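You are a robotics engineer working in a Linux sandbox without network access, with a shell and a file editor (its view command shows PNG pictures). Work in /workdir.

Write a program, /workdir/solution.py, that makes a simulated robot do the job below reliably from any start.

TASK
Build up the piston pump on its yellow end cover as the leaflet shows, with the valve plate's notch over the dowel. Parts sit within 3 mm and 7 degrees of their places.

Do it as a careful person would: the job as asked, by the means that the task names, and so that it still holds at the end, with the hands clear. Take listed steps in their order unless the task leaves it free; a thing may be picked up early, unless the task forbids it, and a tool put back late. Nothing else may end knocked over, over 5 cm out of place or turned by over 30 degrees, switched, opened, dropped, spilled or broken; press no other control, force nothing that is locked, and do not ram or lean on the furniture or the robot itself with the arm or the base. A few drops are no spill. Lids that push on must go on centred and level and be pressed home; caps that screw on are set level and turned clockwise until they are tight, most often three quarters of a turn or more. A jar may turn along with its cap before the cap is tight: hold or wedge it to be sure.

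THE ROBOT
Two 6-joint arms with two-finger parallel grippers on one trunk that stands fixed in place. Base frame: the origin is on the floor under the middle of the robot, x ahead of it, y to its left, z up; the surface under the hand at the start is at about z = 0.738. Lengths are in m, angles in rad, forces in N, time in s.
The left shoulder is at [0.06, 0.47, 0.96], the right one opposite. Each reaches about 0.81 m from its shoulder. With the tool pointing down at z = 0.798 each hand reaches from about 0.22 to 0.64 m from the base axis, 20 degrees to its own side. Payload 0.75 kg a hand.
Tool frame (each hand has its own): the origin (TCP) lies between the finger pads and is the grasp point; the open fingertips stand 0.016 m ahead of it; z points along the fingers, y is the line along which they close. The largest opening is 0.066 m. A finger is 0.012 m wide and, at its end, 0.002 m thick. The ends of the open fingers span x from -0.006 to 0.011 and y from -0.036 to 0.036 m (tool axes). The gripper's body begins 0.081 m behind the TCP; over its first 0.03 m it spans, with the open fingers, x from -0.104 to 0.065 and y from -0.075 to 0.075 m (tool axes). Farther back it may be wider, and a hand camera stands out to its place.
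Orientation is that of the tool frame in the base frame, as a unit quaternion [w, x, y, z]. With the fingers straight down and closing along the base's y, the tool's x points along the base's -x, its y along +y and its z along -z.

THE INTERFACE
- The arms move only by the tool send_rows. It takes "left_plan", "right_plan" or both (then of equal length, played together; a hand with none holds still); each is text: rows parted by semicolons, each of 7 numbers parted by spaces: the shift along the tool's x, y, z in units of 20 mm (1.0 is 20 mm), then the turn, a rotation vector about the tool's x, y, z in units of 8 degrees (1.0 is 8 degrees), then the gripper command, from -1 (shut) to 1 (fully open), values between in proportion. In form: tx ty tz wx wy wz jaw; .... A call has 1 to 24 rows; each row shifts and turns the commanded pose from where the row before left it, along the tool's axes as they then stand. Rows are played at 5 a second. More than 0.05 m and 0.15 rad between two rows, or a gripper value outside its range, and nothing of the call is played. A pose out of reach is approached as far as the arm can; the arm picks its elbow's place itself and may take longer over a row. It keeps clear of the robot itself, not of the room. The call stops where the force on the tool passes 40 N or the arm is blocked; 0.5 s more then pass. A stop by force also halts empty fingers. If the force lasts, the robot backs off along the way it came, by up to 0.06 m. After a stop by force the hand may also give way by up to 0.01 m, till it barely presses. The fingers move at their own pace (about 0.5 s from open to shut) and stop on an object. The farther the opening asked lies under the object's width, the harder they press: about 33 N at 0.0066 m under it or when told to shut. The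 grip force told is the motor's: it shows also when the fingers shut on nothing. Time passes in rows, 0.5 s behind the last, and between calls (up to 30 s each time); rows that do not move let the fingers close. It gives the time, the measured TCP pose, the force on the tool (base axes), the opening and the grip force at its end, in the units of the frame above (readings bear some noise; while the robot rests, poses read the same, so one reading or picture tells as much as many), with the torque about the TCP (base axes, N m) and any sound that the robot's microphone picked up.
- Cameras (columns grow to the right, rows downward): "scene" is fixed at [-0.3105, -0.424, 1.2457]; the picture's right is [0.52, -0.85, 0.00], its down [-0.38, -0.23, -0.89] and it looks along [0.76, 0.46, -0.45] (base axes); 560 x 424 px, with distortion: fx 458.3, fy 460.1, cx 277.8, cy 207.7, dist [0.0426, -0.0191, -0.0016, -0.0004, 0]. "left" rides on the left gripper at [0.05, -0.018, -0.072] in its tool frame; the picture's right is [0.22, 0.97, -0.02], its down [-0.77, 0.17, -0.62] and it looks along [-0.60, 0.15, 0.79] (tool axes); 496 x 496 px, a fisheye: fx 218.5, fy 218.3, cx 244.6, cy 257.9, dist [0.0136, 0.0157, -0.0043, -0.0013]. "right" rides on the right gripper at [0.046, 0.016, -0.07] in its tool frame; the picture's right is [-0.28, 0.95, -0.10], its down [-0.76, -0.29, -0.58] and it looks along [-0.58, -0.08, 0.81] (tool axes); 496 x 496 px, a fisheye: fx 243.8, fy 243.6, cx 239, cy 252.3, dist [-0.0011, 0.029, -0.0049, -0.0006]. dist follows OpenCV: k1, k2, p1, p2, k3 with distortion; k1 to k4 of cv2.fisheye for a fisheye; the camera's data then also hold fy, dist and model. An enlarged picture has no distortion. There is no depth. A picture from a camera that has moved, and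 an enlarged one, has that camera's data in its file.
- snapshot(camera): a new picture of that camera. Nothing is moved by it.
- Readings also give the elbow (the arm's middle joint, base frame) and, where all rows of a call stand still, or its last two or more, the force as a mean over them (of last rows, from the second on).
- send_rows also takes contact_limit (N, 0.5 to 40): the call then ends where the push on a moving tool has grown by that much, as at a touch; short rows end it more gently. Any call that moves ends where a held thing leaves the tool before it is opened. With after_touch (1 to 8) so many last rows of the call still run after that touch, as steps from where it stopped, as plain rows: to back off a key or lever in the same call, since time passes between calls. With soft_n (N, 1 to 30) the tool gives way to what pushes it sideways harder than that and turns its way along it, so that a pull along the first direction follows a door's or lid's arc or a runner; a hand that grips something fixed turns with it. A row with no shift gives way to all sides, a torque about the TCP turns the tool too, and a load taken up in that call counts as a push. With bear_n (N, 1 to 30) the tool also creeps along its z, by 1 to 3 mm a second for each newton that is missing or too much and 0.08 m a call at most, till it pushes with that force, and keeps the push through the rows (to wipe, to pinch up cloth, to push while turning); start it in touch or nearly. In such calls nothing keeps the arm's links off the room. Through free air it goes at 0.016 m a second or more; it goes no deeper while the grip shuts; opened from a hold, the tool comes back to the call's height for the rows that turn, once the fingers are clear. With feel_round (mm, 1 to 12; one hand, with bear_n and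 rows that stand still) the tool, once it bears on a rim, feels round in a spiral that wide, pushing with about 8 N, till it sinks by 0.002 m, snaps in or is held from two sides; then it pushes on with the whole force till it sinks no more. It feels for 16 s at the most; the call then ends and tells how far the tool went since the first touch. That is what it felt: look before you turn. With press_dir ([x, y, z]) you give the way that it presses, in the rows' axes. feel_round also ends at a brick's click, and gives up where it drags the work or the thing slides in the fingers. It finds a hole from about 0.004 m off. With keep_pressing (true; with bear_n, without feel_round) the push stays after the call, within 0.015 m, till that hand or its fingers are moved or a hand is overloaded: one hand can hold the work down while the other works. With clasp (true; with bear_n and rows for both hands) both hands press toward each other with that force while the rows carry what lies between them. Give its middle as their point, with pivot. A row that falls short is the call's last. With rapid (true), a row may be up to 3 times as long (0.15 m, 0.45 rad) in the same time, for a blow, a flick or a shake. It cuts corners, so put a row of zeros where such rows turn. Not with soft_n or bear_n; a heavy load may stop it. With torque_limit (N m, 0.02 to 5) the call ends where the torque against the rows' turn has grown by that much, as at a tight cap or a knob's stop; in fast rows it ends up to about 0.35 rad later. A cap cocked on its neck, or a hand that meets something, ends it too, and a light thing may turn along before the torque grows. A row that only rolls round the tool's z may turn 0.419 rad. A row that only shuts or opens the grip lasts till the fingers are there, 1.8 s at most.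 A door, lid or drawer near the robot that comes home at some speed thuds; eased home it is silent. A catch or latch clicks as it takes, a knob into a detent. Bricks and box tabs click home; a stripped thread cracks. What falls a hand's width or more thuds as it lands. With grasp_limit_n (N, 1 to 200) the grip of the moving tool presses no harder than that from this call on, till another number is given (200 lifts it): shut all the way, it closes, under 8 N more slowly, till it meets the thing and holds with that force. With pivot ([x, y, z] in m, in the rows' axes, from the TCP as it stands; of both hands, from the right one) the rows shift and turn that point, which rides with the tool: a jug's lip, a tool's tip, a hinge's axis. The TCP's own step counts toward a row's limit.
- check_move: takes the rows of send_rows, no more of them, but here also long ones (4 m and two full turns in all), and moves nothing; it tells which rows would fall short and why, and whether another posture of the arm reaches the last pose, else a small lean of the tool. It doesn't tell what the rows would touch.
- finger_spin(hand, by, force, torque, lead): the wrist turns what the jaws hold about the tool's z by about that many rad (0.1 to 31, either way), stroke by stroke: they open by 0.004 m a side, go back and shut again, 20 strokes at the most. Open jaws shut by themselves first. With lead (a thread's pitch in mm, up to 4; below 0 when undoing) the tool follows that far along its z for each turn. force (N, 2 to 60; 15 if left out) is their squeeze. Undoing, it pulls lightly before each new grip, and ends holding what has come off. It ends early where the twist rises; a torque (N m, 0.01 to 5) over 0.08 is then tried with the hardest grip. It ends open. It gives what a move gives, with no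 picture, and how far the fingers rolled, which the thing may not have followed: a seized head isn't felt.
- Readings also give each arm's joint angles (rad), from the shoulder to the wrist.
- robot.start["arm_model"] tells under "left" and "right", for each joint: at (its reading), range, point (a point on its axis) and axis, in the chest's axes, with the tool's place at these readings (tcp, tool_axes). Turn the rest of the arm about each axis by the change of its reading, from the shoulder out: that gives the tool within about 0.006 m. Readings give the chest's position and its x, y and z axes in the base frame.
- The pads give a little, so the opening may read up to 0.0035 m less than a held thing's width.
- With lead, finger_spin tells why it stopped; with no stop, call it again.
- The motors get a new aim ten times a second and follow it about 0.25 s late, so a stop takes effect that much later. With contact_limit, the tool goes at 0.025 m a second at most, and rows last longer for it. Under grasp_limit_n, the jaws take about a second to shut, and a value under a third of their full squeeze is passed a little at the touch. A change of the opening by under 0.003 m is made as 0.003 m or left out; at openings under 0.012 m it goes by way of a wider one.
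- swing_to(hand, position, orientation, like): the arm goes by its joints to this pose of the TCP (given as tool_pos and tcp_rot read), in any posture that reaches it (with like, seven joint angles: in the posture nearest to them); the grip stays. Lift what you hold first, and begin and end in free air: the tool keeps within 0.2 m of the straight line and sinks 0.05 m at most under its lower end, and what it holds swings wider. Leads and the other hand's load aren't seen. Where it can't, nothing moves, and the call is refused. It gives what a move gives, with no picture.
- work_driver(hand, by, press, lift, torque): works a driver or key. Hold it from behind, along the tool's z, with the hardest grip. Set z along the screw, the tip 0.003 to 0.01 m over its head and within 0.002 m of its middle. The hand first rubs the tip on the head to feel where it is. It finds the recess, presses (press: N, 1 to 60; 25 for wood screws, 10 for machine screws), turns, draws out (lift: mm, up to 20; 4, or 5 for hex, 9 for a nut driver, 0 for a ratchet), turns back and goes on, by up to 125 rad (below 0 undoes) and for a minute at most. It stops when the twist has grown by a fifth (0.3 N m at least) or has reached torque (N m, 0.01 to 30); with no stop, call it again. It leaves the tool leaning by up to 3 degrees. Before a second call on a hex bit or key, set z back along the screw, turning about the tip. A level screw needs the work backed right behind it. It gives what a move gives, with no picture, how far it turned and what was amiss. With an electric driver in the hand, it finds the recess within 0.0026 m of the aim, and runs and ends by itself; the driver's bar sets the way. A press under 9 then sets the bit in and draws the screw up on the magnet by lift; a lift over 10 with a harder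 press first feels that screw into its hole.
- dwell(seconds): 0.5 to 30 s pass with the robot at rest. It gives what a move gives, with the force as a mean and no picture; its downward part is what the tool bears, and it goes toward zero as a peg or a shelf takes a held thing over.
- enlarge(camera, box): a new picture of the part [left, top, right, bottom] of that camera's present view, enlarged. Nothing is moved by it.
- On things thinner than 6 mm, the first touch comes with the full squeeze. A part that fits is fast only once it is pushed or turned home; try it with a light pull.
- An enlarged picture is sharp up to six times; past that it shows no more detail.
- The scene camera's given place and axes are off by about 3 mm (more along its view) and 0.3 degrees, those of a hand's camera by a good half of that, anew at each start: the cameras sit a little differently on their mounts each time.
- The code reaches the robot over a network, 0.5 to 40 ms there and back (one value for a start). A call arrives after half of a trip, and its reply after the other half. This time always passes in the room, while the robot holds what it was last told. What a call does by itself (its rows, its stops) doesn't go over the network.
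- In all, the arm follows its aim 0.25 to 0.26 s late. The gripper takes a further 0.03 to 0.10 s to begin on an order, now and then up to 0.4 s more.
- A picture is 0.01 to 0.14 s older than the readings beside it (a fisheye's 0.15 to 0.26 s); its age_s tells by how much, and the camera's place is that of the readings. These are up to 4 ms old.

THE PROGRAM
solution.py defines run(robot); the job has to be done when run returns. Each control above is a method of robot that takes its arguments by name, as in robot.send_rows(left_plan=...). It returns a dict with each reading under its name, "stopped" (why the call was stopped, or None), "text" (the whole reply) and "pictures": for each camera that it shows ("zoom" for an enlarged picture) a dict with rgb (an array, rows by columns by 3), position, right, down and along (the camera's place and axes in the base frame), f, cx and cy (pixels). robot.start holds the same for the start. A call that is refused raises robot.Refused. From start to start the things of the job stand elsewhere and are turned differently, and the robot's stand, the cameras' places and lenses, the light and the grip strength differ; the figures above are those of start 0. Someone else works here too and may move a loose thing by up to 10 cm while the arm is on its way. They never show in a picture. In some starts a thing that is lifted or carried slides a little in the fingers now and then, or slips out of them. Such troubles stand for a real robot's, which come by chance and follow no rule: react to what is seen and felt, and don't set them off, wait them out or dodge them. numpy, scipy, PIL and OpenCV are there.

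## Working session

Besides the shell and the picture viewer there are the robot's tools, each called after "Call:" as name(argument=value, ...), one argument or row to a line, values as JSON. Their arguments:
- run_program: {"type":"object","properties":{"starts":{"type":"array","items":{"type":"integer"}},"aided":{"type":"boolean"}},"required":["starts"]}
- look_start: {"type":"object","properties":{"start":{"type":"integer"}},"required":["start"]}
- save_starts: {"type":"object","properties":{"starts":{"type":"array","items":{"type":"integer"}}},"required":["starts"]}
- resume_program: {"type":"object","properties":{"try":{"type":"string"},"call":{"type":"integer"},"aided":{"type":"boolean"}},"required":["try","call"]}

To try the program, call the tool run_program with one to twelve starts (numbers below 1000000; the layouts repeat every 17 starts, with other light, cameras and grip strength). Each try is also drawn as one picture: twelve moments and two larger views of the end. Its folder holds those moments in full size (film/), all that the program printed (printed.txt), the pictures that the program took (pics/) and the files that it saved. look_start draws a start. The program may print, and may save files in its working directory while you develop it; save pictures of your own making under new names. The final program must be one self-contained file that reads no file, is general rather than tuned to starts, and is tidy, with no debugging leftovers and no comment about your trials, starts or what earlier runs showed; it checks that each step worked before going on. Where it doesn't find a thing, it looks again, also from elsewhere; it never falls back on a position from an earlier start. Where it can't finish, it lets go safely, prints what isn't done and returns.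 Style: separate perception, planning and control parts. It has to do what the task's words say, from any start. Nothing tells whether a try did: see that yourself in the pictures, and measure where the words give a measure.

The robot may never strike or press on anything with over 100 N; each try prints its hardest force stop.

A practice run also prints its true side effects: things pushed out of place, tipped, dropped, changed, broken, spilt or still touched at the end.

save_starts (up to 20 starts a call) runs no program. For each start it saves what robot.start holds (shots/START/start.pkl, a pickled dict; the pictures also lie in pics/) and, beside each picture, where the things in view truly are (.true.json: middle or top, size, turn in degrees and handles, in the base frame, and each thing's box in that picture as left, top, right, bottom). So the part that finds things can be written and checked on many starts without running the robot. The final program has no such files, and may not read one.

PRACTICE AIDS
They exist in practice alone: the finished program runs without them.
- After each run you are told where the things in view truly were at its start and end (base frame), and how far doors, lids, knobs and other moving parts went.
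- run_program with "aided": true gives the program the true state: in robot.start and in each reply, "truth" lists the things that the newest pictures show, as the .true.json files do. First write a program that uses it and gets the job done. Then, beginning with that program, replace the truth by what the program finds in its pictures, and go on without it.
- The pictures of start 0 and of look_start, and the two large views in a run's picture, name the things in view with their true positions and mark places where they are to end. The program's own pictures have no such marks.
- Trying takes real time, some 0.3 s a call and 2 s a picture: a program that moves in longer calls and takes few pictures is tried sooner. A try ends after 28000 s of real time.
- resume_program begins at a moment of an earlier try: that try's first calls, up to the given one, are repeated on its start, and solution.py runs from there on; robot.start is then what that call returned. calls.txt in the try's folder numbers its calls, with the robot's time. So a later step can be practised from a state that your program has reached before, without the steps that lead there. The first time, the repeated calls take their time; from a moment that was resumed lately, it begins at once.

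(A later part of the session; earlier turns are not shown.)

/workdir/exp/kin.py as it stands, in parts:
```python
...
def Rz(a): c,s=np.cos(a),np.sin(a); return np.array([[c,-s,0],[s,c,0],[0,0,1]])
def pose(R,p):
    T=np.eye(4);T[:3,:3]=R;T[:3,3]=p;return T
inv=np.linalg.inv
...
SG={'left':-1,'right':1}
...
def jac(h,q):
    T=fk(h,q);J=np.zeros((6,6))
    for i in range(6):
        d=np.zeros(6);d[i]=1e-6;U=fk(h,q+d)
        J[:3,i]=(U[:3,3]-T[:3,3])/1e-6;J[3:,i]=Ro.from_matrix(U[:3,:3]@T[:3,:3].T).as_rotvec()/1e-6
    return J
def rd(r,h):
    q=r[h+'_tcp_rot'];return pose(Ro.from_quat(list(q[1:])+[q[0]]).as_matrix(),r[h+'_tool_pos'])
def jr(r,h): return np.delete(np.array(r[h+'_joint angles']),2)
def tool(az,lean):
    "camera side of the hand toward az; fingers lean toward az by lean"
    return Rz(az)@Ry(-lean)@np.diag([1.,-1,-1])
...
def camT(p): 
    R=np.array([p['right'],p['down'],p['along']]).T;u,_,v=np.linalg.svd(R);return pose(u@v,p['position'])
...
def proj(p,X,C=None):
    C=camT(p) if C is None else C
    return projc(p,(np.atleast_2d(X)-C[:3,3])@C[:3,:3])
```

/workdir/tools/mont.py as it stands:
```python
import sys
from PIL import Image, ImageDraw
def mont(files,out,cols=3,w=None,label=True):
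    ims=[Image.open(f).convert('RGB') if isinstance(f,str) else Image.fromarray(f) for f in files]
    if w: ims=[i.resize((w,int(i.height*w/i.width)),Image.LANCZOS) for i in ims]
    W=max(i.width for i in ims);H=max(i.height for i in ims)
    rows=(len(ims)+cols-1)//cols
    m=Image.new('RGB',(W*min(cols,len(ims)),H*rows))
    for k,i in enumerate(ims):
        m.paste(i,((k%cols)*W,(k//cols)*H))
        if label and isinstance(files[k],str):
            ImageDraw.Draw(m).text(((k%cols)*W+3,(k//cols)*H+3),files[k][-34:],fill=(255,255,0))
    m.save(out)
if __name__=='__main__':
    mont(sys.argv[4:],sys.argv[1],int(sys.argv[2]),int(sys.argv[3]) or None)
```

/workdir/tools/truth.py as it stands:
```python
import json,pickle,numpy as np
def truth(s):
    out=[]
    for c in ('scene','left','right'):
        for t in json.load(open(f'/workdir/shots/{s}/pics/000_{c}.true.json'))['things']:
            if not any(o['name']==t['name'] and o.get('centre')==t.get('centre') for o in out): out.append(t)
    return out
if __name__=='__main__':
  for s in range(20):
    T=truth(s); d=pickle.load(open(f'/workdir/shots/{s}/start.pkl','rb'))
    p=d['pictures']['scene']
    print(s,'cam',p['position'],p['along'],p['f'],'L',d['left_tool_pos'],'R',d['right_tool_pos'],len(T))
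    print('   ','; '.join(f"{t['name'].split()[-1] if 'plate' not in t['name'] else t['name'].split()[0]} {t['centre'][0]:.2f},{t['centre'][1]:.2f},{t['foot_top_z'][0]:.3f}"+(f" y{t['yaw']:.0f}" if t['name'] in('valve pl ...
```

Call:
run_program(
  starts=[0,4,13],
  aided=true,
)

```text
start 0: the program ran to its end; ended at 137 s after 158 calls; force stops 0; side effects: none; picture: runs/004_start0/film.png
truly, at the start (base frame, m): valve plate middle [0.4, 0.194, 0.759], turned 22.0 degrees; cylinder barrel middle [0.671, 0.183, 0.759], turned -27.0 degrees; barrel spring middle [0.501, 0.265, 0.752], turned 157.0 degrees; ball guide middle [0.595, 0.38, 0.745], turned 25.0 degrees; retainer plate middle [0.38, 0.108, 0.758], turned 76.0 degrees; drive shaft middle [0.417, -0.388, 0.806], turned -79.0 degrees; thrust plate middle [0.421, 0.279, 0.76], turned -1.0 degrees; pump piston middle [0.282, -0.06, 0.765], turned -112.0 degrees; pump piston middle [0.252, -0.28, 0.765], turned -88.0 degrees; pump piston middle [0.362, -0.353, 0.769], turned -48.0 degrees; pump piston middle [0.263, -0.355, 0.765], turned -37.0 degrees; pump piston middle [0.536, -0.181, 0.765], turned -76.0 degrees; pump piston middle [0.397, -0.164, 0.765], turned -95.0 degrees; pump piston middle [0.411, -0.347, 0.769], turned 35.0 degrees; parts board middle [0.447, 0.183, 0.748], turned -104.0 degrees; pump end cover middle [0.456, -0.071, 0.757], turned -120.0 degrees
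truly, at the end (base frame, m): valve plate middle [0.4, 0.194, 0.759], turned 22.0 degrees; cylinder barrel middle [0.671, 0.183, 0.759], turned -27.0 degrees; barrel spring middle [0.501, 0.265, 0.752], turned 157.0 degrees; ball guide middle [0.595, 0.38, 0.745], turned 25.0 degrees; retainer plate middle [0.38, 0.108, 0.758], turned 76.0 degrees; drive shaft middle [0.417, -0.388, 0.806], turned -79.0 degrees; thrust plate middle [0.421, 0.279, 0.76], turned -1.0 degrees; pump piston middle [0.282, -0.06, 0.765], turned -112.0 degrees; pump piston middle [0.252, -0.28, 0.765], turned -88.0 degrees; pump piston middle [0.362, -0.353, 0.769], turned -48.0 degrees; pump piston middle [0.263, -0.355, 0.765], turned -37.0 degrees; pump piston middle [0.536, -0.181, 0.765], turned -76.0 degrees; pump piston middle [0.397, -0.164, 0.765], turned -95.0 degrees; pump piston middle [0.411, -0.347, 0.769], turned 35.0 degrees; piston block middle [0.384, -0.329, 0.752], turned -82.0 degrees; parts board middle [0.447, 0.183, 0.748], turned -104.0 degrees
real 1799022451.7881558 132.05055284500122

start 4: the program ran to its end; ended at 136 s after 157 calls; force stops 0; side effects: none; picture: runs/004_start4/film.png
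truly, at the start (base frame, m): valve plate middle [0.404, 0.115, 0.767], turned -147.0 degrees; cylinder barrel middle [0.519, 0.116, 0.776], turned 91.0 degrees; barrel spring middle [0.494, 0.43, 0.751], turned -161.0 degrees; ball guide middle [0.611, 0.325, 0.753], turned 29.0 degrees; retainer plate middle [0.404, 0.203, 0.766], turned -68.0 degrees; drive shaft middle [0.48, -0.335, 0.814], turned -79.0 degrees; thrust plate middle [0.402, 0.291, 0.768], turned -44.0 degrees; pump piston middle [0.329, -0.239, 0.773], turned 6.0 degrees; pump piston middle [0.377, -0.277, 0.773], turned -3.0 degrees; pump piston middle [0.355, -0.322, 0.773], turned -56.0 degrees; pump piston middle [0.382, -0.413, 0.773], turned 29.0 degrees; pump piston middle [0.439, -0.137, 0.773], turned -90.0 degrees; pump piston middle [0.56, -0.236, 0.773], turned 149.0 degrees; pump piston middle [0.48, -0.293, 0.777], turned 160.0 degrees; piston block middle [0.456, -0.271, 0.76], turned -91.0 degrees; pump end cover middle [0.484, -0.02, 0.765], turned -73.0 degrees
truly, at the end (base frame, m): valve plate middle [0.404, 0.115, 0.767], turned -147.0 degrees; cylinder barrel middle [0.519, 0.116, 0.776], turned 91.0 degrees; barrel spring middle [0.494, 0.43, 0.751], turned -161.0 degrees; ball guide middle [0.611, 0.325, 0.753], turned 29.0 degrees; retainer plate middle [0.404, 0.203, 0.766], turned -68.0 degrees; drive shaft middle [0.48, -0.335, 0.814], turned -79.0 degrees; thrust plate middle [0.402, 0.291, 0.768], turned -44.0 degrees; pump piston middle [0.329, -0.239, 0.773], turned 6.0 degrees; pump piston middle [0.377, -0.277, 0.773], turned -3.0 degrees; pump piston middle [0.355, -0.322, 0.773], turned -56.0 degrees; pump piston middle [0.382, -0.413, 0.773], turned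 29.0 degrees; pump piston middle [0.439, -0.137, 0.773], turned -90.0 degrees; pump piston middle [0.56, -0.236, 0.773], turned 149.0 degrees; pump piston middle [0.48, -0.293, 0.777], turned 160.0 degrees; piston block middle [0.456, -0.271, 0.76], turned -91.0 degrees; parts board middle [0.451, 0.204, 0.756], turned -89.0 degrees
real 1799022451.3920248 131.0386257171631

start 13: the program ran to its end; ended at 137 s after 157 calls; force stops 0; side effects: none; picture: runs/004_start13/film.png
truly, at the start (base frame, m): valve plate middle [0.358, 0.211, 0.761], turned -28.0 degrees; cylinder barrel middle [0.306, 0.039, 0.761], turned -32.0 degrees; barrel spring middle [0.604, 0.124, 0.745], turned 81.0 degrees; ball guide middle [0.403, 0.125, 0.747], turned 173.0 degrees; retainer plate middle [0.367, 0.3, 0.76], turned -122.0 degrees; drive shaft middle [0.381, -0.288, 0.808], turned 109.0 degrees; thrust plate middle [0.378, 0.386, 0.762], turned 157.0 degrees; pump piston middle [0.286, -0.173, 0.767], turned -104.0 degrees; pump piston middle [0.343, -0.198, 0.771], turned 12.0 degrees; pump piston middle [0.262, -0.21, 0.767], turned 33.0 degrees; pump piston middle [0.303, -0.367, 0.767], turned -36.0 degrees; pump piston middle [0.532, -0.12, 0.767], turned 140.0 degrees; pump piston middle [0.393, -0.205, 0.771], turned 135.0 degrees; pump piston middle [0.523, -0.259, 0.767], turned 53.0 degrees; piston block middle [0.365, -0.222, 0.754], turned -98.0 degrees; pump end cover middle [0.436, 0.018, 0.759], turned -100.0 degrees
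truly, at the end (base frame, m): valve plate middle [0.358, 0.211, 0.761], turned -28.0 degrees; cylinder barrel middle [0.306, 0.039, 0.761], turned -32.0 degrees; barrel spring middle [0.604, 0.124, 0.745], turned 81.0 degrees; ball guide middle [0.403, 0.125, 0.747], turned 173.0 degrees; retainer plate middle [0.367, 0.3, 0.76], turned -122.0 degrees; drive shaft middle [0.381, -0.288, 0.808], turned 109.0 degrees; thrust plate middle [0.378, 0.386, 0.762], turned 157.0 degrees; pump piston middle [0.286, -0.173, 0.767], turned -104.0 degrees; pump piston middle [0.343, -0.198, 0.771], turned 12.0 degrees; pump piston middle [0.262, -0.21, 0.767], turned 33.0 degrees; pump piston middle [0.303, -0.367, 0.767], turned -36.0 degrees; pump piston middle [0.532, -0.12, 0.767], turned 140.0 degrees; pump piston middle [0.393, -0.205, 0.771], turned 135.0 degrees; pump piston middle [0.523, -0.259, 0.767], turned 53.0 degrees; parts board middle [0.415, 0.293, 0.75], turned -97.0 degrees; piston block middle [0.365, -0.222, 0.754], turned -98.0 degrees
real 1799022453.1177683 134.2644121646881
```

```bash
cd /workdir; cat > /tmp/a.py <<'E'
import sys; sys.path[:0]=['tools','exp']
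from kin import *
from mont import mont
L=pickle.load(open('runs/004_start0/log.pkl','rb'))
Z=[e for e in L if e[0]=='zoom' and e[1]!='scene']
print([(i,e[1][0],e[-1],e[2]['pictures']['zoom']['f']) for i,e in enumerate(Z)])
mont([e[2]['pictures']['zoom']['rgb'] for e in Z[:14:2]]+[Z[9][2]['pictures']['zoom']['rgb']]+[Z[i][2]['pictures']['zoom']['rgb'] for i in (11,13,17,19)],'v/a.png',4)
mont([e[2]['pictures']['zoom']['rgb'] for e in Z if e[-1]=='jaw']+[Z[i][2]['pictures']['zoom']['rgb'] for i in (20,21,22,23)],'v/b.png',4,400)
E
python3 /tmp/a.py
```

```text
[(0, 'l', 'cover', 494.6), (1, 'l', 'cover', 455.9), (2, 'l', 'valve', 704.5), (3, 'l', 'valve', 617.6), (4, 'l', 'retainer', 697.6), (5, 'l', 'retainer', 609.8), (6, 'l', 'thrust', 702.9), (7, 'l', 'thrust', 624.8), (8, 'l', 'cylinder', 699.7), (9, 'l', 'cylinder', 665.2), (10, 'l', 'spring', 1171.2), (11, 'l', 'spring', 1063.8), (12, 'l', 'guide', 1125.2), (13, 'l', 'guide', 1037.3), (14, 'l', 'jaw', 658.0), (15, 'l', 'jaw', 872.3), (16, 'l', 'jaw', 1159.4), (17, 'l', 'jaw', 429.0), (18, 'r', 'cover', 474.6), (19, 'r', 'cover', 401.4), (20, 'r', 'shaft', 1308.5), (21, 'r', 'shaft', 1209.9), (22, 'r', 'pump piston', 1426.6), (23, 'r', 'pump piston', 1258.1), (24, 'r', 'pump piston', 1424.4), (25, 'r', 'pump piston', 1258.1), (26, 'r', 'pump piston', 1426.6), (27, 'r', 'pump piston', 1288.2), (28, 'r', 'jaw', 732.2), (29, 'r', 'jaw', 971.3), (30, 'r', 'jaw', 1288.2), (31, 'r', 'jaw', 483.3)]
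```

View /workdir/v/a.png

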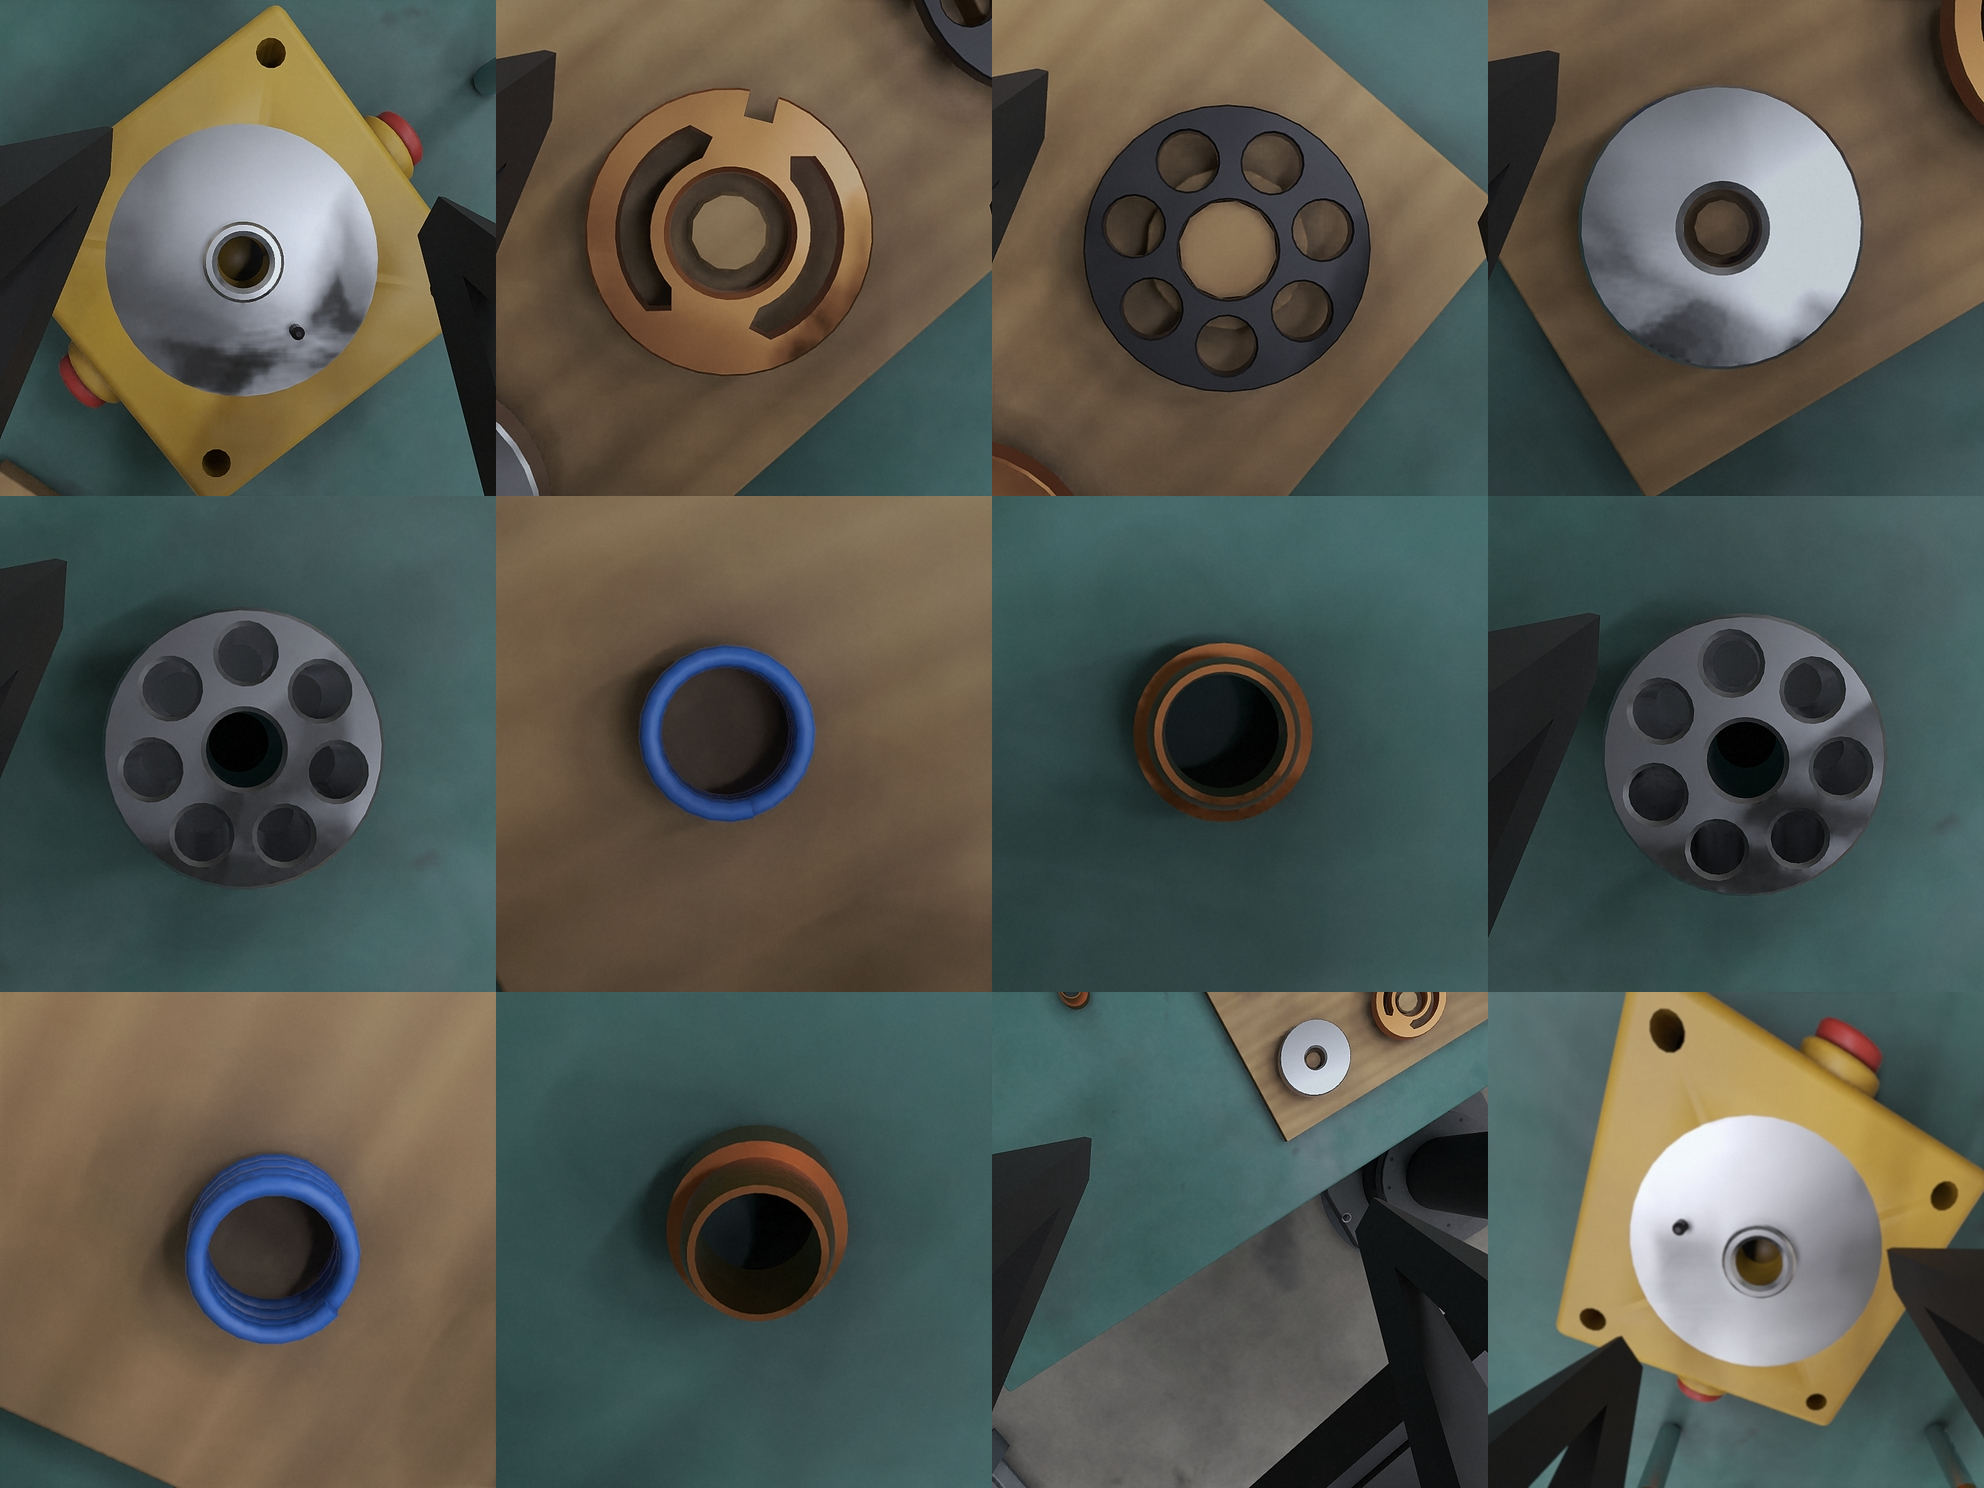

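View /workdir/v/b.png

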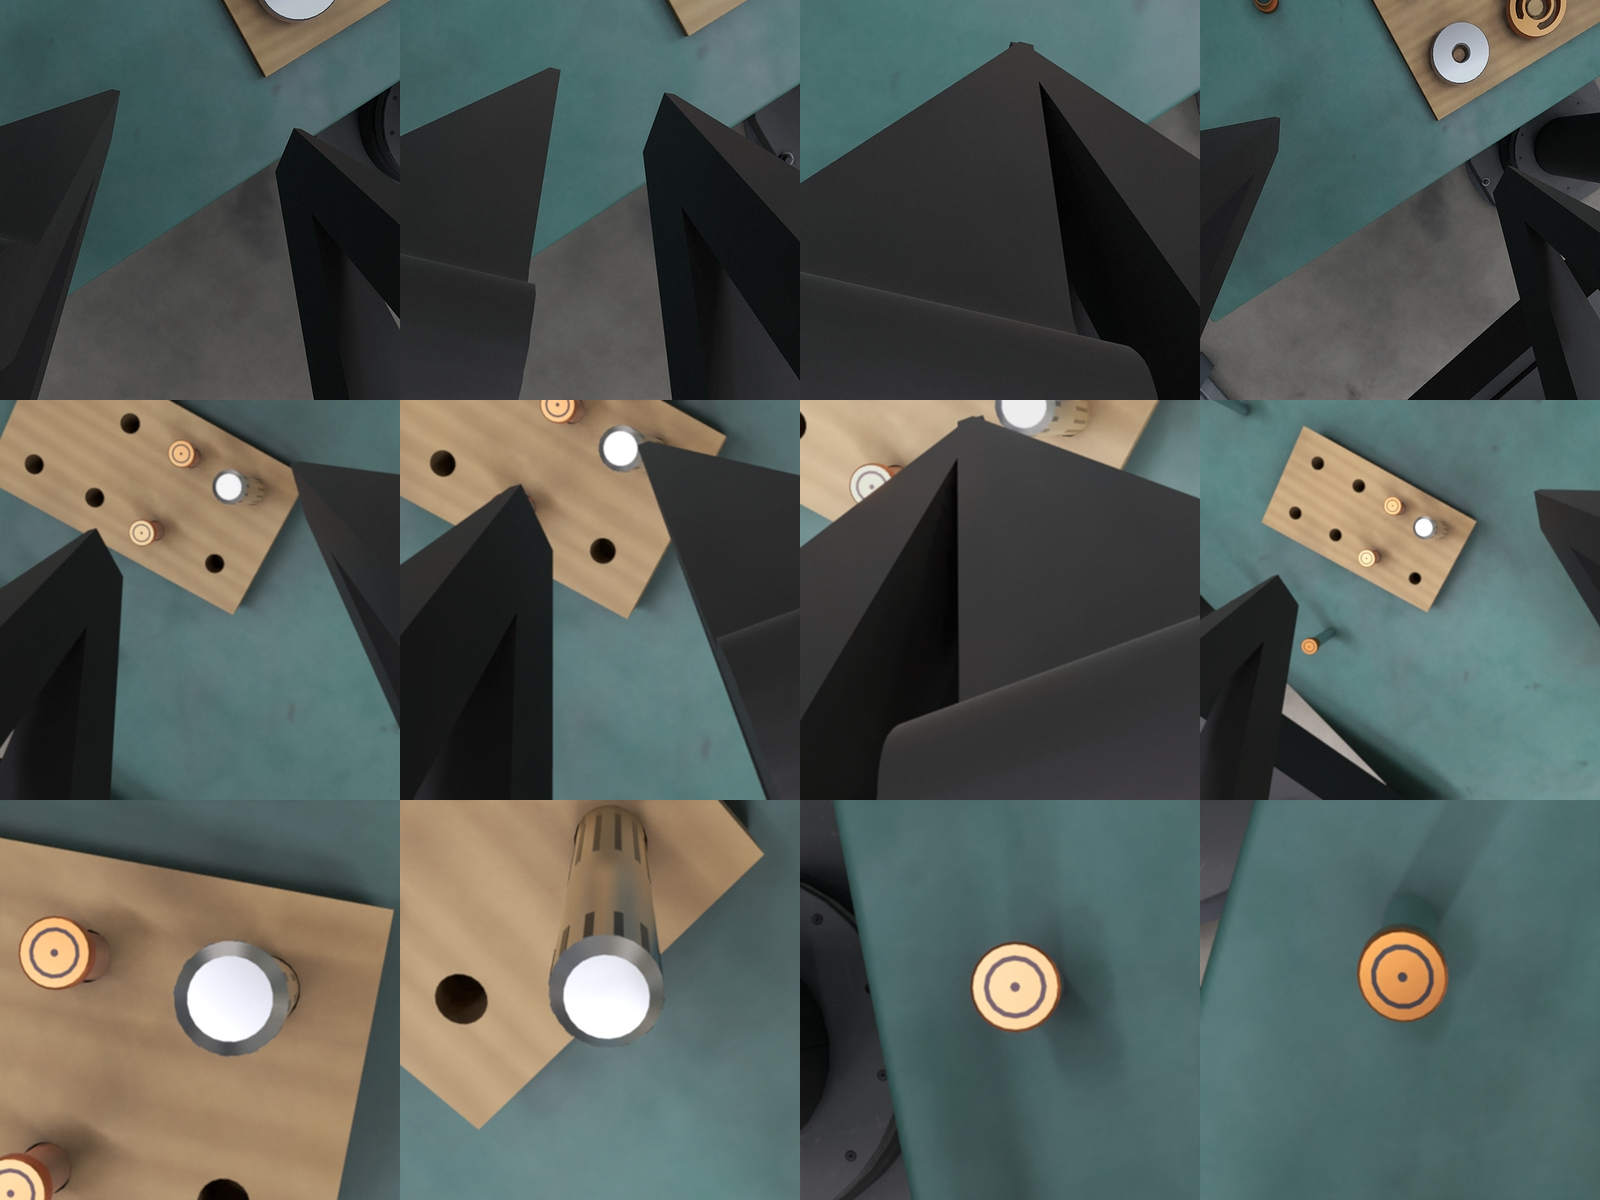

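```bash
cd /workdir; cat > exp/errfit.py <<'E'
import sys; sys.path[:0]=['tools','exp']
from kin import *
from scipy.optimize import least_squares
import itertools
np.set_printoptions(precision=2)
CORN=np.array(list(itertools.product((-.5,.5),repeat=3)))
def E(x): return pose(Ro.from_rotvec(x[3:]).as_matrix(),x[:3])
def L6(T): return np.r_[T[:3,3],Ro.from_matrix(T[:3,:3]).as_rotvec()]
def pts(t,mode):
    if mode==0: return (CORN*t['size'])@Rz(np.radians(t['yaw'])).T+t['centre']
    if mode==1: return (CORN*t['size'])+t['centre']
    a=np.arange(32)*np.pi/16
    return np.array([[np.cos(b)*.5,np.sin(b)*.5,z] for b in a for z in(-.5,.5)])*t['size']+t['centre']
def boxres(p,th,C,mode):
    r=[]
    for t in th:
        u=proj(p,pts(t,mode),C);r.append(np.r_[u.min(0),u.max(0)]-t['box'])
    return np.array(r)
if __name__=='__main__':
  L=pickle.load(open('runs/004_start0/log.pkl','rb'))
  S=[e for e in L if e[0]=='snap' and e[1]!='scene']
  print(S[0][2].keys())
  for e in S[0:9:4]:
    p=e[2]['pictures'][e[1]];th=e[2]['truth'];print(th[0])
    th=[t for t in th if 'box' in t and t['size'][0]<.1];C=camT(p)
    for mode in range(3):
        o=least_squares(lambda x:boxres(p,th,C@E(x),mode).ravel(),np.zeros(6),loss='soft_l1')
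        print(mode,len(th),o.fun.std(),np.median(abs(o.fun)),o.x[:3]*1e3,np.degrees(o.x[3:]))
E
python3 exp/errfit.py; ls runs/004_start0/pics | sed -n 20,30p
```

```text
dict_keys(['stopped', 'text', 'taken', 'truth', 'pictures'])
{'name': 'valve plate', 'centre': [0.4, 0.194, 0.759], 'size': [0.058, 0.058, 0.008], 'yaw': 22.0, 'tilt': 0, 'foot_top_z': [0.755, 0.763]}
0 0 nan nan [0. 0. 0.] [0. 0. 0.]
1 0 nan nan [0. 0. 0.] [0. 0. 0.]
2 0 nan nan [0. 0. 0.] [0. 0. 0.]
{'name': 'valve plate', 'centre': [0.4, 0.194, 0.759], 'size': [0.058, 0.058, 0.008], 'yaw': 22.0, 'tilt': 0, 'foot_top_z': [0.755, 0.763]}
0 0 nan nan [0. 0. 0.] [0. 0. 0.]
1 0 nan nan [0. 0. 0.] [0. 0. 0.]
2 0 nan nan [0. 0. 0.] [0. 0. 0.]
{'name': 'valve plate', 'centre': [0.4, 0.194, 0.759], 'size': [0.058, 0.058, 0.008], 'yaw': 22.0, 'tilt': 0, 'foot_top_z': [0.755, 0.763]}
0 0 nan nan [0. 0. 0.] [0. 0. 0.]
1 0 nan nan [0. 0. 0.] [0. 0. 0.]
2 0 nan nan [0. 0. 0.] [0. 0. 0.]
010_zoom.png
011_zoom.json
011_zoom.png
012_zoom.json
012_zoom.png
016_left.json
016_left.png
018_left.json
018_left.png
019_zoom.json
019_zoom.png
numpy/_core/_methods.py:222: RuntimeWarning: Degrees of freedom <= 0 for slice
  ret = _var(a, axis=axis, dtype=dtype, out=out, ddof=ddof,
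numpy/_core/_methods.py:180: RuntimeWarning: invalid value encountered in divide
  arrmean = um.true_divide(arrmean, div, out=arrmean,
numpy/_core/_methods.py:214: RuntimeWarning: invalid value encountered in scalar divide
  ret = ret.dtype.type(ret / rcount)
numpy/_core/fromnumeric.py:3860: RuntimeWarning: Mean of empty slice.
  return _methods._mean(a, axis=axis, dtype=dtype,
numpy/_core/_methods.py:144: RuntimeWarning: invalid value encountered in scalar divide
  ret = ret.dtype.type(ret / rcount)
```

```bash
cd /workdir; cat > exp/edg.py <<'E'
import sys; sys.path[:0]=['/workdir/tools','/workdir/exp']
from kin import *
import cv2
from mont import mont
from scipy.optimize import least_squares
def E(x): return pose(Ro.from_rotvec(x[3:]).as_matrix(),x[:3])
def L6(T): return np.r_[T[:3,3],Ro.from_matrix(T[:3,:3]).as_rotvec()]
def tf(T,P): return P@T[:3,:3].T+T[:3,3]
def circ(r,z=0,c=(0,0),n=None,a0=0,a1=2*np.pi):
    n=n or int(max(20,r*2.5));a=a0+(np.arange(n)+.5)*(a1-a0)/n
    return np.c_[c[0]+r*np.cos(a),c[1]+r*np.sin(a),z+0*a,-np.sin(a)*1e3,np.cos(a)*1e3,0*a]*1e-3
def seg(a,b,n=8):
    a,b=np.array(a,float),np.array(b,float);t=(np.arange(n)+.5)/n
    return np.c_[(a+t[:,None]*(b-a))*1e-3,np.tile((b-a)/np.linalg.norm(b-a),(n,1))]
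def seven(r,z=0,ph=0): return np.vstack([circ(r,z,(20*np.cos(a+ph),20*np.sin(a+ph))) for a in np.arange(7)*2*np.pi/7])
def fmask(p,T,w):
    m=np.zeros(p['rgb'].shape[:2],np.uint8)
    for s in(1,-1):
        prev=None
        for t in np.linspace(0,1,9):
            z=.02-.1*t;hx=.009+.026*t;P=np.array([[.002+a*hx,s*(w/2+b),z] for a in(-1,1) for b in(-.003,.005+.055*t)])
            u=proj(p,tf(T,P))
            if prev is not None: cv2.fillConvexPoly(m,cv2.convexHull(np.clip(np.vstack([u,prev]),-1e4,1e4).astype(np.int32)),1)
            prev=u
    if p.get('model')=='fisheye':
        y,x=np.mgrid[:496,:496];m[np.hypot(x-p['cx'],y-p['cy'])>p['f']*1.05]=1
    return m
def pn(p,C,M):
    u=proj(p,M[:,:3],C);d=proj(p,M[:,:3]+M[:,3:6]*1e-5,C)-u;d/=np.linalg.norm(d,axis=1,keepdims=True)+1e-15
    return u,np.c_[d[:,1],-d[:,0]]
def samp(im,u): 
    u=u.astype(np.float32);return cv2.remap(im,u[...,0],u[...,1],cv2.INTER_LINEAR,borderMode=cv2.BORDER_REPLICATE)
def grads(p,s=.7):
    im=cv2.GaussianBlur(p['rgb'].astype(np.float32),(0,0),s)
    return cv2.Scharr(im,-1,1,0)/32,cv2.Scharr(im,-1,0,1)/32
def inside(m,u):
    i=np.round(u).astype(int);ok=(i[:,0]>2)&(i[:,1]>2)&(i[:,0]<m.shape[1]-3)&(i[:,1]<m.shape[0]-3)
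    ok[ok]=m[i[ok,1],i[ok,0]]==0;return ok
def match(G,u,n,R,thr=3):
    t=np.arange(-R-.5,R+.51,.5);U=u[:,None]+t[None,:,None]*n[:,None]
    g=np.linalg.norm(samp(G[0],U)*n[:,None,:1]+samp(G[1],U)*n[:,None,1:],axis=2)
    pk=(g[:,1:-1]>=g[:,:-2])&(g[:,1:-1]>g[:,2:]);sc=pk*g[:,1:-1]*np.exp(-.5*(t[1:-1]/R)**2)
    k=sc.argmax(1)+1;i=np.arange(len(u));ok=sc.max(1)>thr
    U=u[:,None]+(t[k][:,None]+np.array([-1,0,1]))[:,:,None]*n[:,None]
    h=np.linalg.norm(samp(G[0],U)*n[:,None,:1]+samp(G[1],U)*n[:,None,1:],axis=2)
    d=np.clip(.5*(h[:,0]-h[:,2])/np.minimum(h[:,0]-2*h[:,1]+h[:,2],-1e-3),-1,1)
    return t[k]+d,ok,g[i,k]
def refine(p,C,M,m,Rs=(5,3,2,1.5),G=None,sig=(.01,.1)):
    G=G or grads(p)
    for R in Rs:
        u,n=pn(p,C,M);v=inside(m,u)
        if v.sum()<10: return C,None
        d,ok,g=match(G,u[v],n[v],R);idx=np.where(v)[0][ok];n=n[idx];y=u[idx]+n*d[ok,None];P=M[idx,:3]
        f=lambda x:np.r_[((proj(p,P,C@E(x))-y)*n).sum(1),x[:3]/sig[0]*.1,x[3:]/sig[1]*.1]
        o=least_squares(f,np.zeros(6),loss='cauchy',f_scale=R/5,x_scale=[.001]*3+[.01]*3,max_nfev=20);C=C@E(o.x)
    r=o.fun[:-6]
    return C,dict(idx=idx,y=y,n=n,r=r,nv=v.sum(),H=o.jac.T@o.jac)
def coarse(p,C,M,m,piv,rng=8,st=.8):
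    gx,gy=grads(p,1.);mag=np.sqrt((gx*gx+gy*gy).sum(2));w=(1-m)/(mag*mag+36)
    F=cv2.GaussianBlur(np.dstack([(gx*gx-gy*gy).sum(2)*w,2*(gx*gy).sum(2)*w]).astype(np.float32),(0,0),1.2)
    u,n=pn(p,C,M);v=inside(m*0,u);M=M[v][::2];u=u[v][::2];n=n[v][::2];n2=np.c_[n[:,0]**2-n[:,1]**2,2*n[:,0]*n[:,1]]
    W=lambda w:pose(np.eye(3),piv)@E(np.r_[0,0,0,w])@pose(np.eye(3),-piv)@C
    J=np.stack([(proj(p,M[:,:3],W(e*1e-3))-u)/1e-3 for e in np.eye(3)])
    a=np.radians(np.arange(-rng,rng+.1,st));H=np.stack(np.meshgrid(a,a,a),-1).reshape(-1,3)
    sc=(samp(F,u+np.tensordot(H,J,1))*n2).sum((1,2));return W(H[sc.argmax()])
def draw(p,C,M,s=1):
    im=cv2.resize(p['rgb'],None,fx=s,fy=s,interpolation=cv2.INTER_CUBIC).copy()
    for u in (proj(p,M[:,:3],C)+.5)*s-.5:
        if abs(u).max()<3000: cv2.circle(im,(int(round(u[0]*16)),int(round(u[1]*16))),10,(255,0,255),-1,cv2.LINE_AA,4)
    return im
MOD={'valve plate':np.vstack([circ(28.8),circ(13.3)]),'retainer plate':np.vstack([circ(28.9),circ(10.3),seven(6.3)]),'thrust plate':np.vstack([circ(28.5),circ(9.7)]),
 'cylinder barrel':np.vstack([circ(28.5),circ(8.6),seven(6.6)]),'barrel spring':circ(11,-1.5),'ball guide':circ(8.2),'pump piston':circ(7.3),'drive shaft':circ(5.7),
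 'pump end cover':np.vstack([circ(40,-8)]+[circ(4.3,-8,(45*a,45*b)) for a in(1,-1) for b in(1,-1)])}
def things(L):
    out=[]
    for e in L:
        r=e[1] if e[0]=='start' else e[2] if e[0]=='snap' else {}
        for t in r.get('truth',[]):
            if not any(o['name']==t['name'] and np.linalg.norm(np.subtract(o['centre'],t['centre']))<.003 for o in out): out.append(t)
    return out
def tpose(t): return pose(Rz(np.radians(t['yaw'])),[*t['centre'][:2],t['foot_top_z'][1]])
def tm(T,M): return np.c_[tf(T,M[:,:3]),M[:,3:6]@T[:3,:3].T]
E
cat > /tmp/a.py <<'E'
import sys; sys.path[:0]=['exp']
from edg import *
np.set_printoptions(precision=1)
L=pickle.load(open('runs/004_start0/log.pkl','rb'))
th=[t for t in things(L) if t['name'] in MOD];M=np.vstack([tm(tpose(t),MOD[t['name']]) for t in th])
ims=[]
for e in [e for e in L if e[0]=='snap' and e[1]!='scene'][:12]:
    h=e[1];p=e[2]['pictures'][h];T=rd(e[3],h);m=fmask(p,T,e[3][h+'_width']);C0=camT(p)
    C=coarse(p,C0,M,m,T[:3,3]);C,i=refine(p,C,M,m);Tt=C@inv(C0)@T;x=L6(inv(T)@Tt)
    print(h,jr(e[3],h),i['nv'],(abs(i['r'])<.5).sum(),x[:3]*1e3,np.degrees(x[3:]))
    im=draw(p,C,M,1.6);im[cv2.resize(m,im.shape[:2])>0,0]+=40;ims.append(im)
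mont([ims[0],ims[9]],'v/a.png',2)
E
python3 /tmp/a.py
```

```text
left [0.9 0.9 0.7 0.3 1.  2.6] 722 272 [ 1.6 -0.3  4.9] [ 1.1 -0.9  4.9]
left [0.9 1.  0.9 0.4 0.7 2.5] 447 144 [-0.1  2.9  2.7] [-2.5  1.   4.2]
left [0.9 1.2 0.4 0.3 1.2 2.4] 632 172 [1.7 4.2 1.9] [ 5.8 -1.6  6.1]
left [0.8 0.8 0.9 0.5 0.9 2.3] 704 220 [-1.   2.4  5.2] [ 0.6 -1.   5.3]
left [0.6 0.1 2.1 0.6 0.5 2.2] 831 388 [-1.2  6.6  3.1] [ 1.7 -1.2  7.2]
left [0.6 0.3 2.2 1.4 0.3 1.3] 362 97 [ 3.3 -0.9 -2.1] [ -5.1 -10.4  -1.2]
left [0.6 0.5 1.8 0.1 0.9 2. ] 424 154 [0.9 0.8 1.7] [ 3.2 -1.5  6.1]
left [0.5 0.1 2.1 1.  0.5 1.6] 863 382 [-4.6  8.5  4.3] [ 0.8 -2.1  7.1]
left [0.7 0.2 1.9 0.5 0.6 2.2] 692 328 [-0.8  7.   4.5] [ 1.8 -1.1  7.2]
left [0.7 0.4 2.  1.2 0.3 1.6] 386 186 [-4.2  3.   3.5] [ 3.5  0.7 -5.3]
left [0.8 0.6 1.5 0.1 1.  2. ] 474 180 [ 1.4 -0.9  2.2] [ 1.9 -1.9  5.9]
left [0.7 0.2 1.9 1.  0.5 1.7] 639 324 [-3.3  7.9  5.9] [ 0.8 -1.9  7.1]
```

View /workdir/v/a.png

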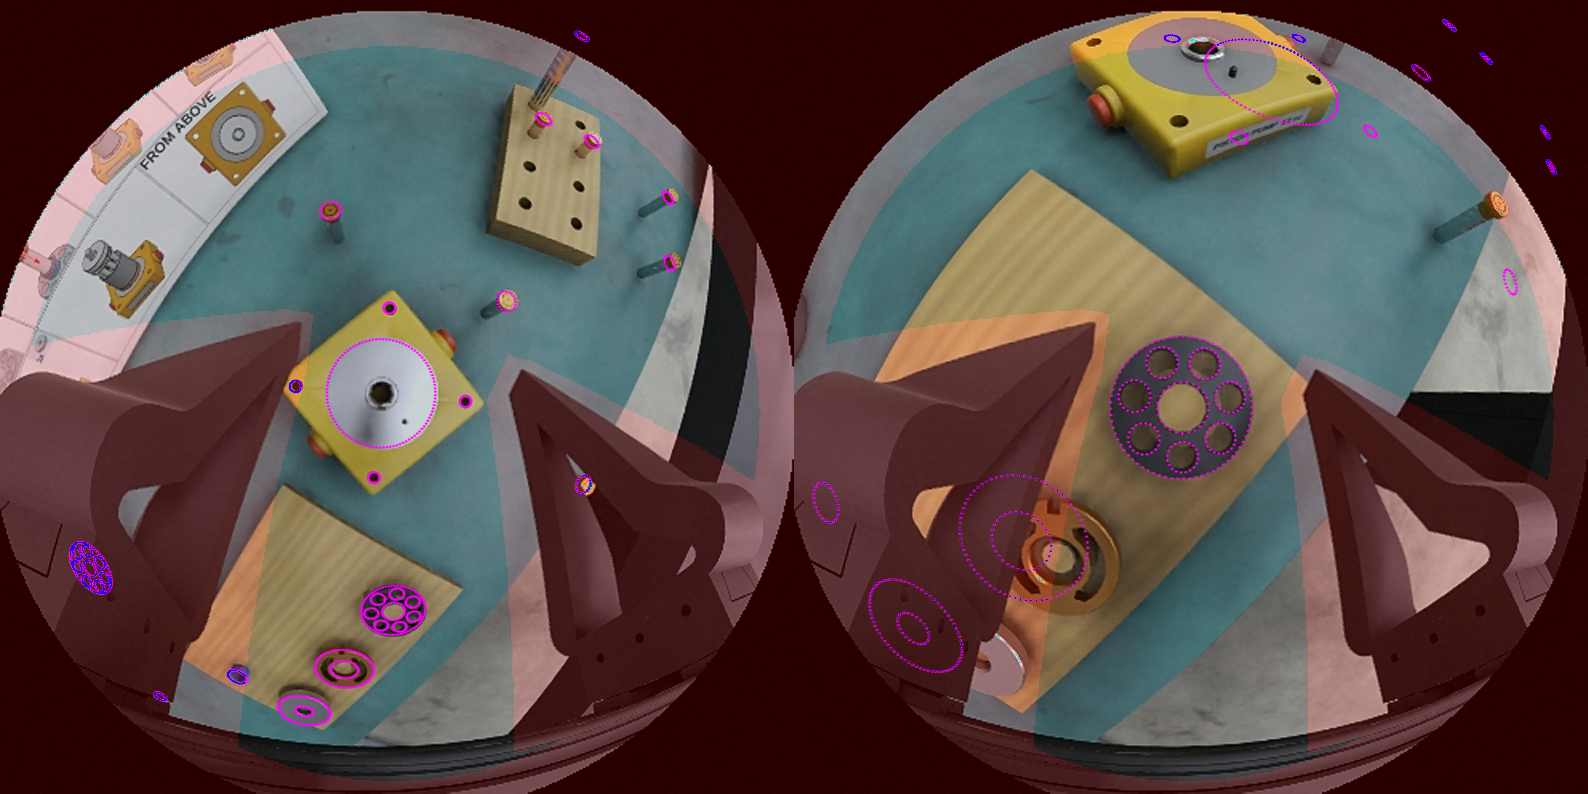

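```bash
cd /workdir
cat > /tmp/a.py <<'E'
import sys; sys.path[:0]=['exp']
from edg import *
np.set_printoptions(precision=2)
# geometry of each part from zooms: joint fit of shape parameters and per-view pose
def cover(g): return np.vstack([circ(g[0],0,n=120)]+[circ(g[1],0,(45*a,45*b)) for a in(1,-1) for b in(1,-1)])
D={}
for s in(0,4,13):
    L=pickle.load(open(f'runs/004_start{s}/log.pkl','rb'))
    th=[t for t in things(L) if t['name'] in MOD];M=np.vstack([tm(tpose(t),MOD[t['name']]) for t in th])
    out=[]
    for h in SG:
        S=[e for e in L if e[0]=='snap' and e[1]==h]
        def one(e,x0,rng,st):
            p=e[2]['pictures'][h];T=rd(e[3],h);m=fmask(p,T,e[3][h+'_width']);C0=camT(p)
            C=coarse(p,T@E(x0)@inv(T)@C0,M,m,T[:3,3],rng,st);C,i=refine(p,C,M,m,(9,6,4,3,2,1.5));return L6(inv(T)@C@inv(C0)@T),C,i
        x0=np.median([one(e,np.zeros(6),8,.8)[0] for e in S if rd(e[3],h)[2,3]>.89],0);print(s,h,x0[:3]*1e3,np.degrees(x0[3:]))
        for k,e in enumerate(L):
            if e[0]=='snap' and e[1]==h:
                x,C,i=one(e,x0,3,.5);z=L[k+1] if k+1<len(L) and L[k+1][0]=='zoom' else None
                out.append(dict(h=h,p=e[2]['pictures'][h],r=e[3],C=C,x=x,i=i,z=z and z[2]['pictures']['zoom'],n=z and z[-1]))
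    D[s]=(th,out)
pickle.dump(D,open('/tmp/D.pkl','wb'))
E
time python3 /tmp/a.py
```

```text
0 left [-2.24  5.96  2.88] [ 1.75 -1.92  6.36]
0 right [-1.69 -0.16  0.73] [ 1.44 -1.39 -1.46]
4 left [-0.57 -0.96 -0.07] [-0.1  -0.58 -0.68]
4 right [-0.57 -1.64 -2.85] [-2.56 -0.82 -4.72]
13 left [-1.87  2.92  1.71] [ 0.25 -1.65  1.98]
13 right [-3.14 -1.77  1.06] [-0.89 -1.69 -0.81]
real	0m37.687s
user	0m49.094s
sys	0m3.850s
```

```bash
cd /workdir; cat > /tmp/a.py <<'E'
import sys; sys.path[:0]=['exp']
from edg import *
np.set_printoptions(precision=2)
D=pickle.load(open('/tmp/D.pkl','rb'))
def peaks(p,C,T,cs,z,r0,r1,m):
    G=grads(p,.6);rs=np.arange(r0,r1,.02);v=[]
    for r in rs:
        M=tm(T,np.vstack([circ(r,z,c,n=96) for c in cs]));u,n=pn(p,C,M);k=inside(m,u);u=u[k,None];n=n[k]
        v.append(np.sqrt(np.linalg.norm(samp(G[0],u)*n[:,None,:1]+samp(G[1],u)*n[:,None,1:],axis=2)).mean())
    v=np.array(v);return ' '.join('%.2f(%.0f)'%(rs[i],v[i]**2) for i in range(3,len(v)-3) if v[i]==v[max(0,i-6):i+7].max() and v[i]>1.8)
S7=[(20*np.cos(a),20*np.sin(a)) for a in np.arange(7)*2*np.pi/7]
ims=[]
for nm in('cover','valve','retainer','thrust','cylinder','spring','guide','shaft','pump piston'):
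  for s in D:
    th,out=D[s]
    o=[o for o in out if o['n']==nm][0];t=[t for t in th if nm in t['name']][0];T=tpose(t);p=o['z'];h=o['h']
    m=fmask(p,rd(o['r'],h),.066);M=tm(T,MOD[t['name']])
    C,i=refine(p,o['C'],M,m,(12,8,5,3,2),sig=(.01,.1 if t['size'][0]>.05 else 1e-4))
    z=-8 if nm=='cover' else -1.5 if nm=='spring' else 0
    print(nm,s,'dz %.2f'%((C[2,3]-o['C'][2,3])*1e3),'h %.0f'%((C[2,3]-T[2,3])*1e3),'res %.2f'%np.median(abs(i['r'])),peaks(p,C,T,[(0,0)],z,.3 if nm=='pump piston' else 4,t['size'][0]*550 if nm!='cover' else 45,m),end=' | ')
    if nm in('retainer','cylinder'): print(peaks(p,C,T,S7,0,4,8,m),end='')
    if nm=='cover': print(peaks(p,C,T,[(45,45),(45,-45),(-45,45),(-45,-45)],z,3,6,m),end='')
    print()
    if nm in('cover','valve') and s!=4:
        y,x=np.mgrid[-300:300,-300:300]/1e4;u=proj(p,tf(T,np.c_[x.ravel(),-y.ravel(),x.ravel()*0+z/1e3]),C).reshape(600,600,2);im=samp(p['rgb'],u)
        im[::50,::3]=255;im[::3,::50]=255;ims.append(im)
mont(ims,'v/a.png',2)
E
time python3 /tmp/a.py
```

```text
Traceback (most recent call last):
  File "/tmp/a.py", line 20, in <module>
    print(nm,s,'dz %.2f'%((C[2,3]-o['C'][2,3])*1e3),'h %.0f'%((C[2,3]-T[2,3])*1e3),'res %.2f'%np.median(abs(i['r'])),peaks(p,C,T,[(0,0)],z,.3 if nm=='pump piston' else 4,t['size'][0]*550 if nm!='cover' else 45,m),end=' | ')
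                                                                                                                     ~~~~~^^^^^^^^^^^^^^^^^^^^^^^^^^^^^^^^^^^^^^^^^^^^^^^^^^^^^^^^^^^^^^^^^^^^^^^^^^^^^^^^^^^^^^^^^^
  File "/tmp/a.py", line 9, in peaks
    v.append(np.sqrt(np.linalg.norm(samp(G[0],u)*n[:,None,:1]+samp(G[1],u)*n[:,None,1:],axis=2)).mean())
                                    ~~~~^^^^^^^^
  File "/workdir/exp/edg.py", line 32, in samp
    u=u.astype(np.float32);return cv2.remap(im,u[...,0],u[...,1],cv2.INTER_LINEAR,borderMode=cv2.BORDER_REPLICATE)
                                  ~~~~~~~~~^^^^^^^^^^^^^^^^^^^^^^^^^^^^^^^^^^^^^^^^^^^^^^^^^^^^^^^^^^^^^^^^^^^^^^^
cv2.error: OpenCV(4.12.0) /io/opencv/modules/imgproc/src/imgwarp.cpp:1703: error: (-215:Assertion failed) !_map1.empty() in function 'remap'


real	0m0.761s
user	0m0.498s
sys	0m0.233s
```

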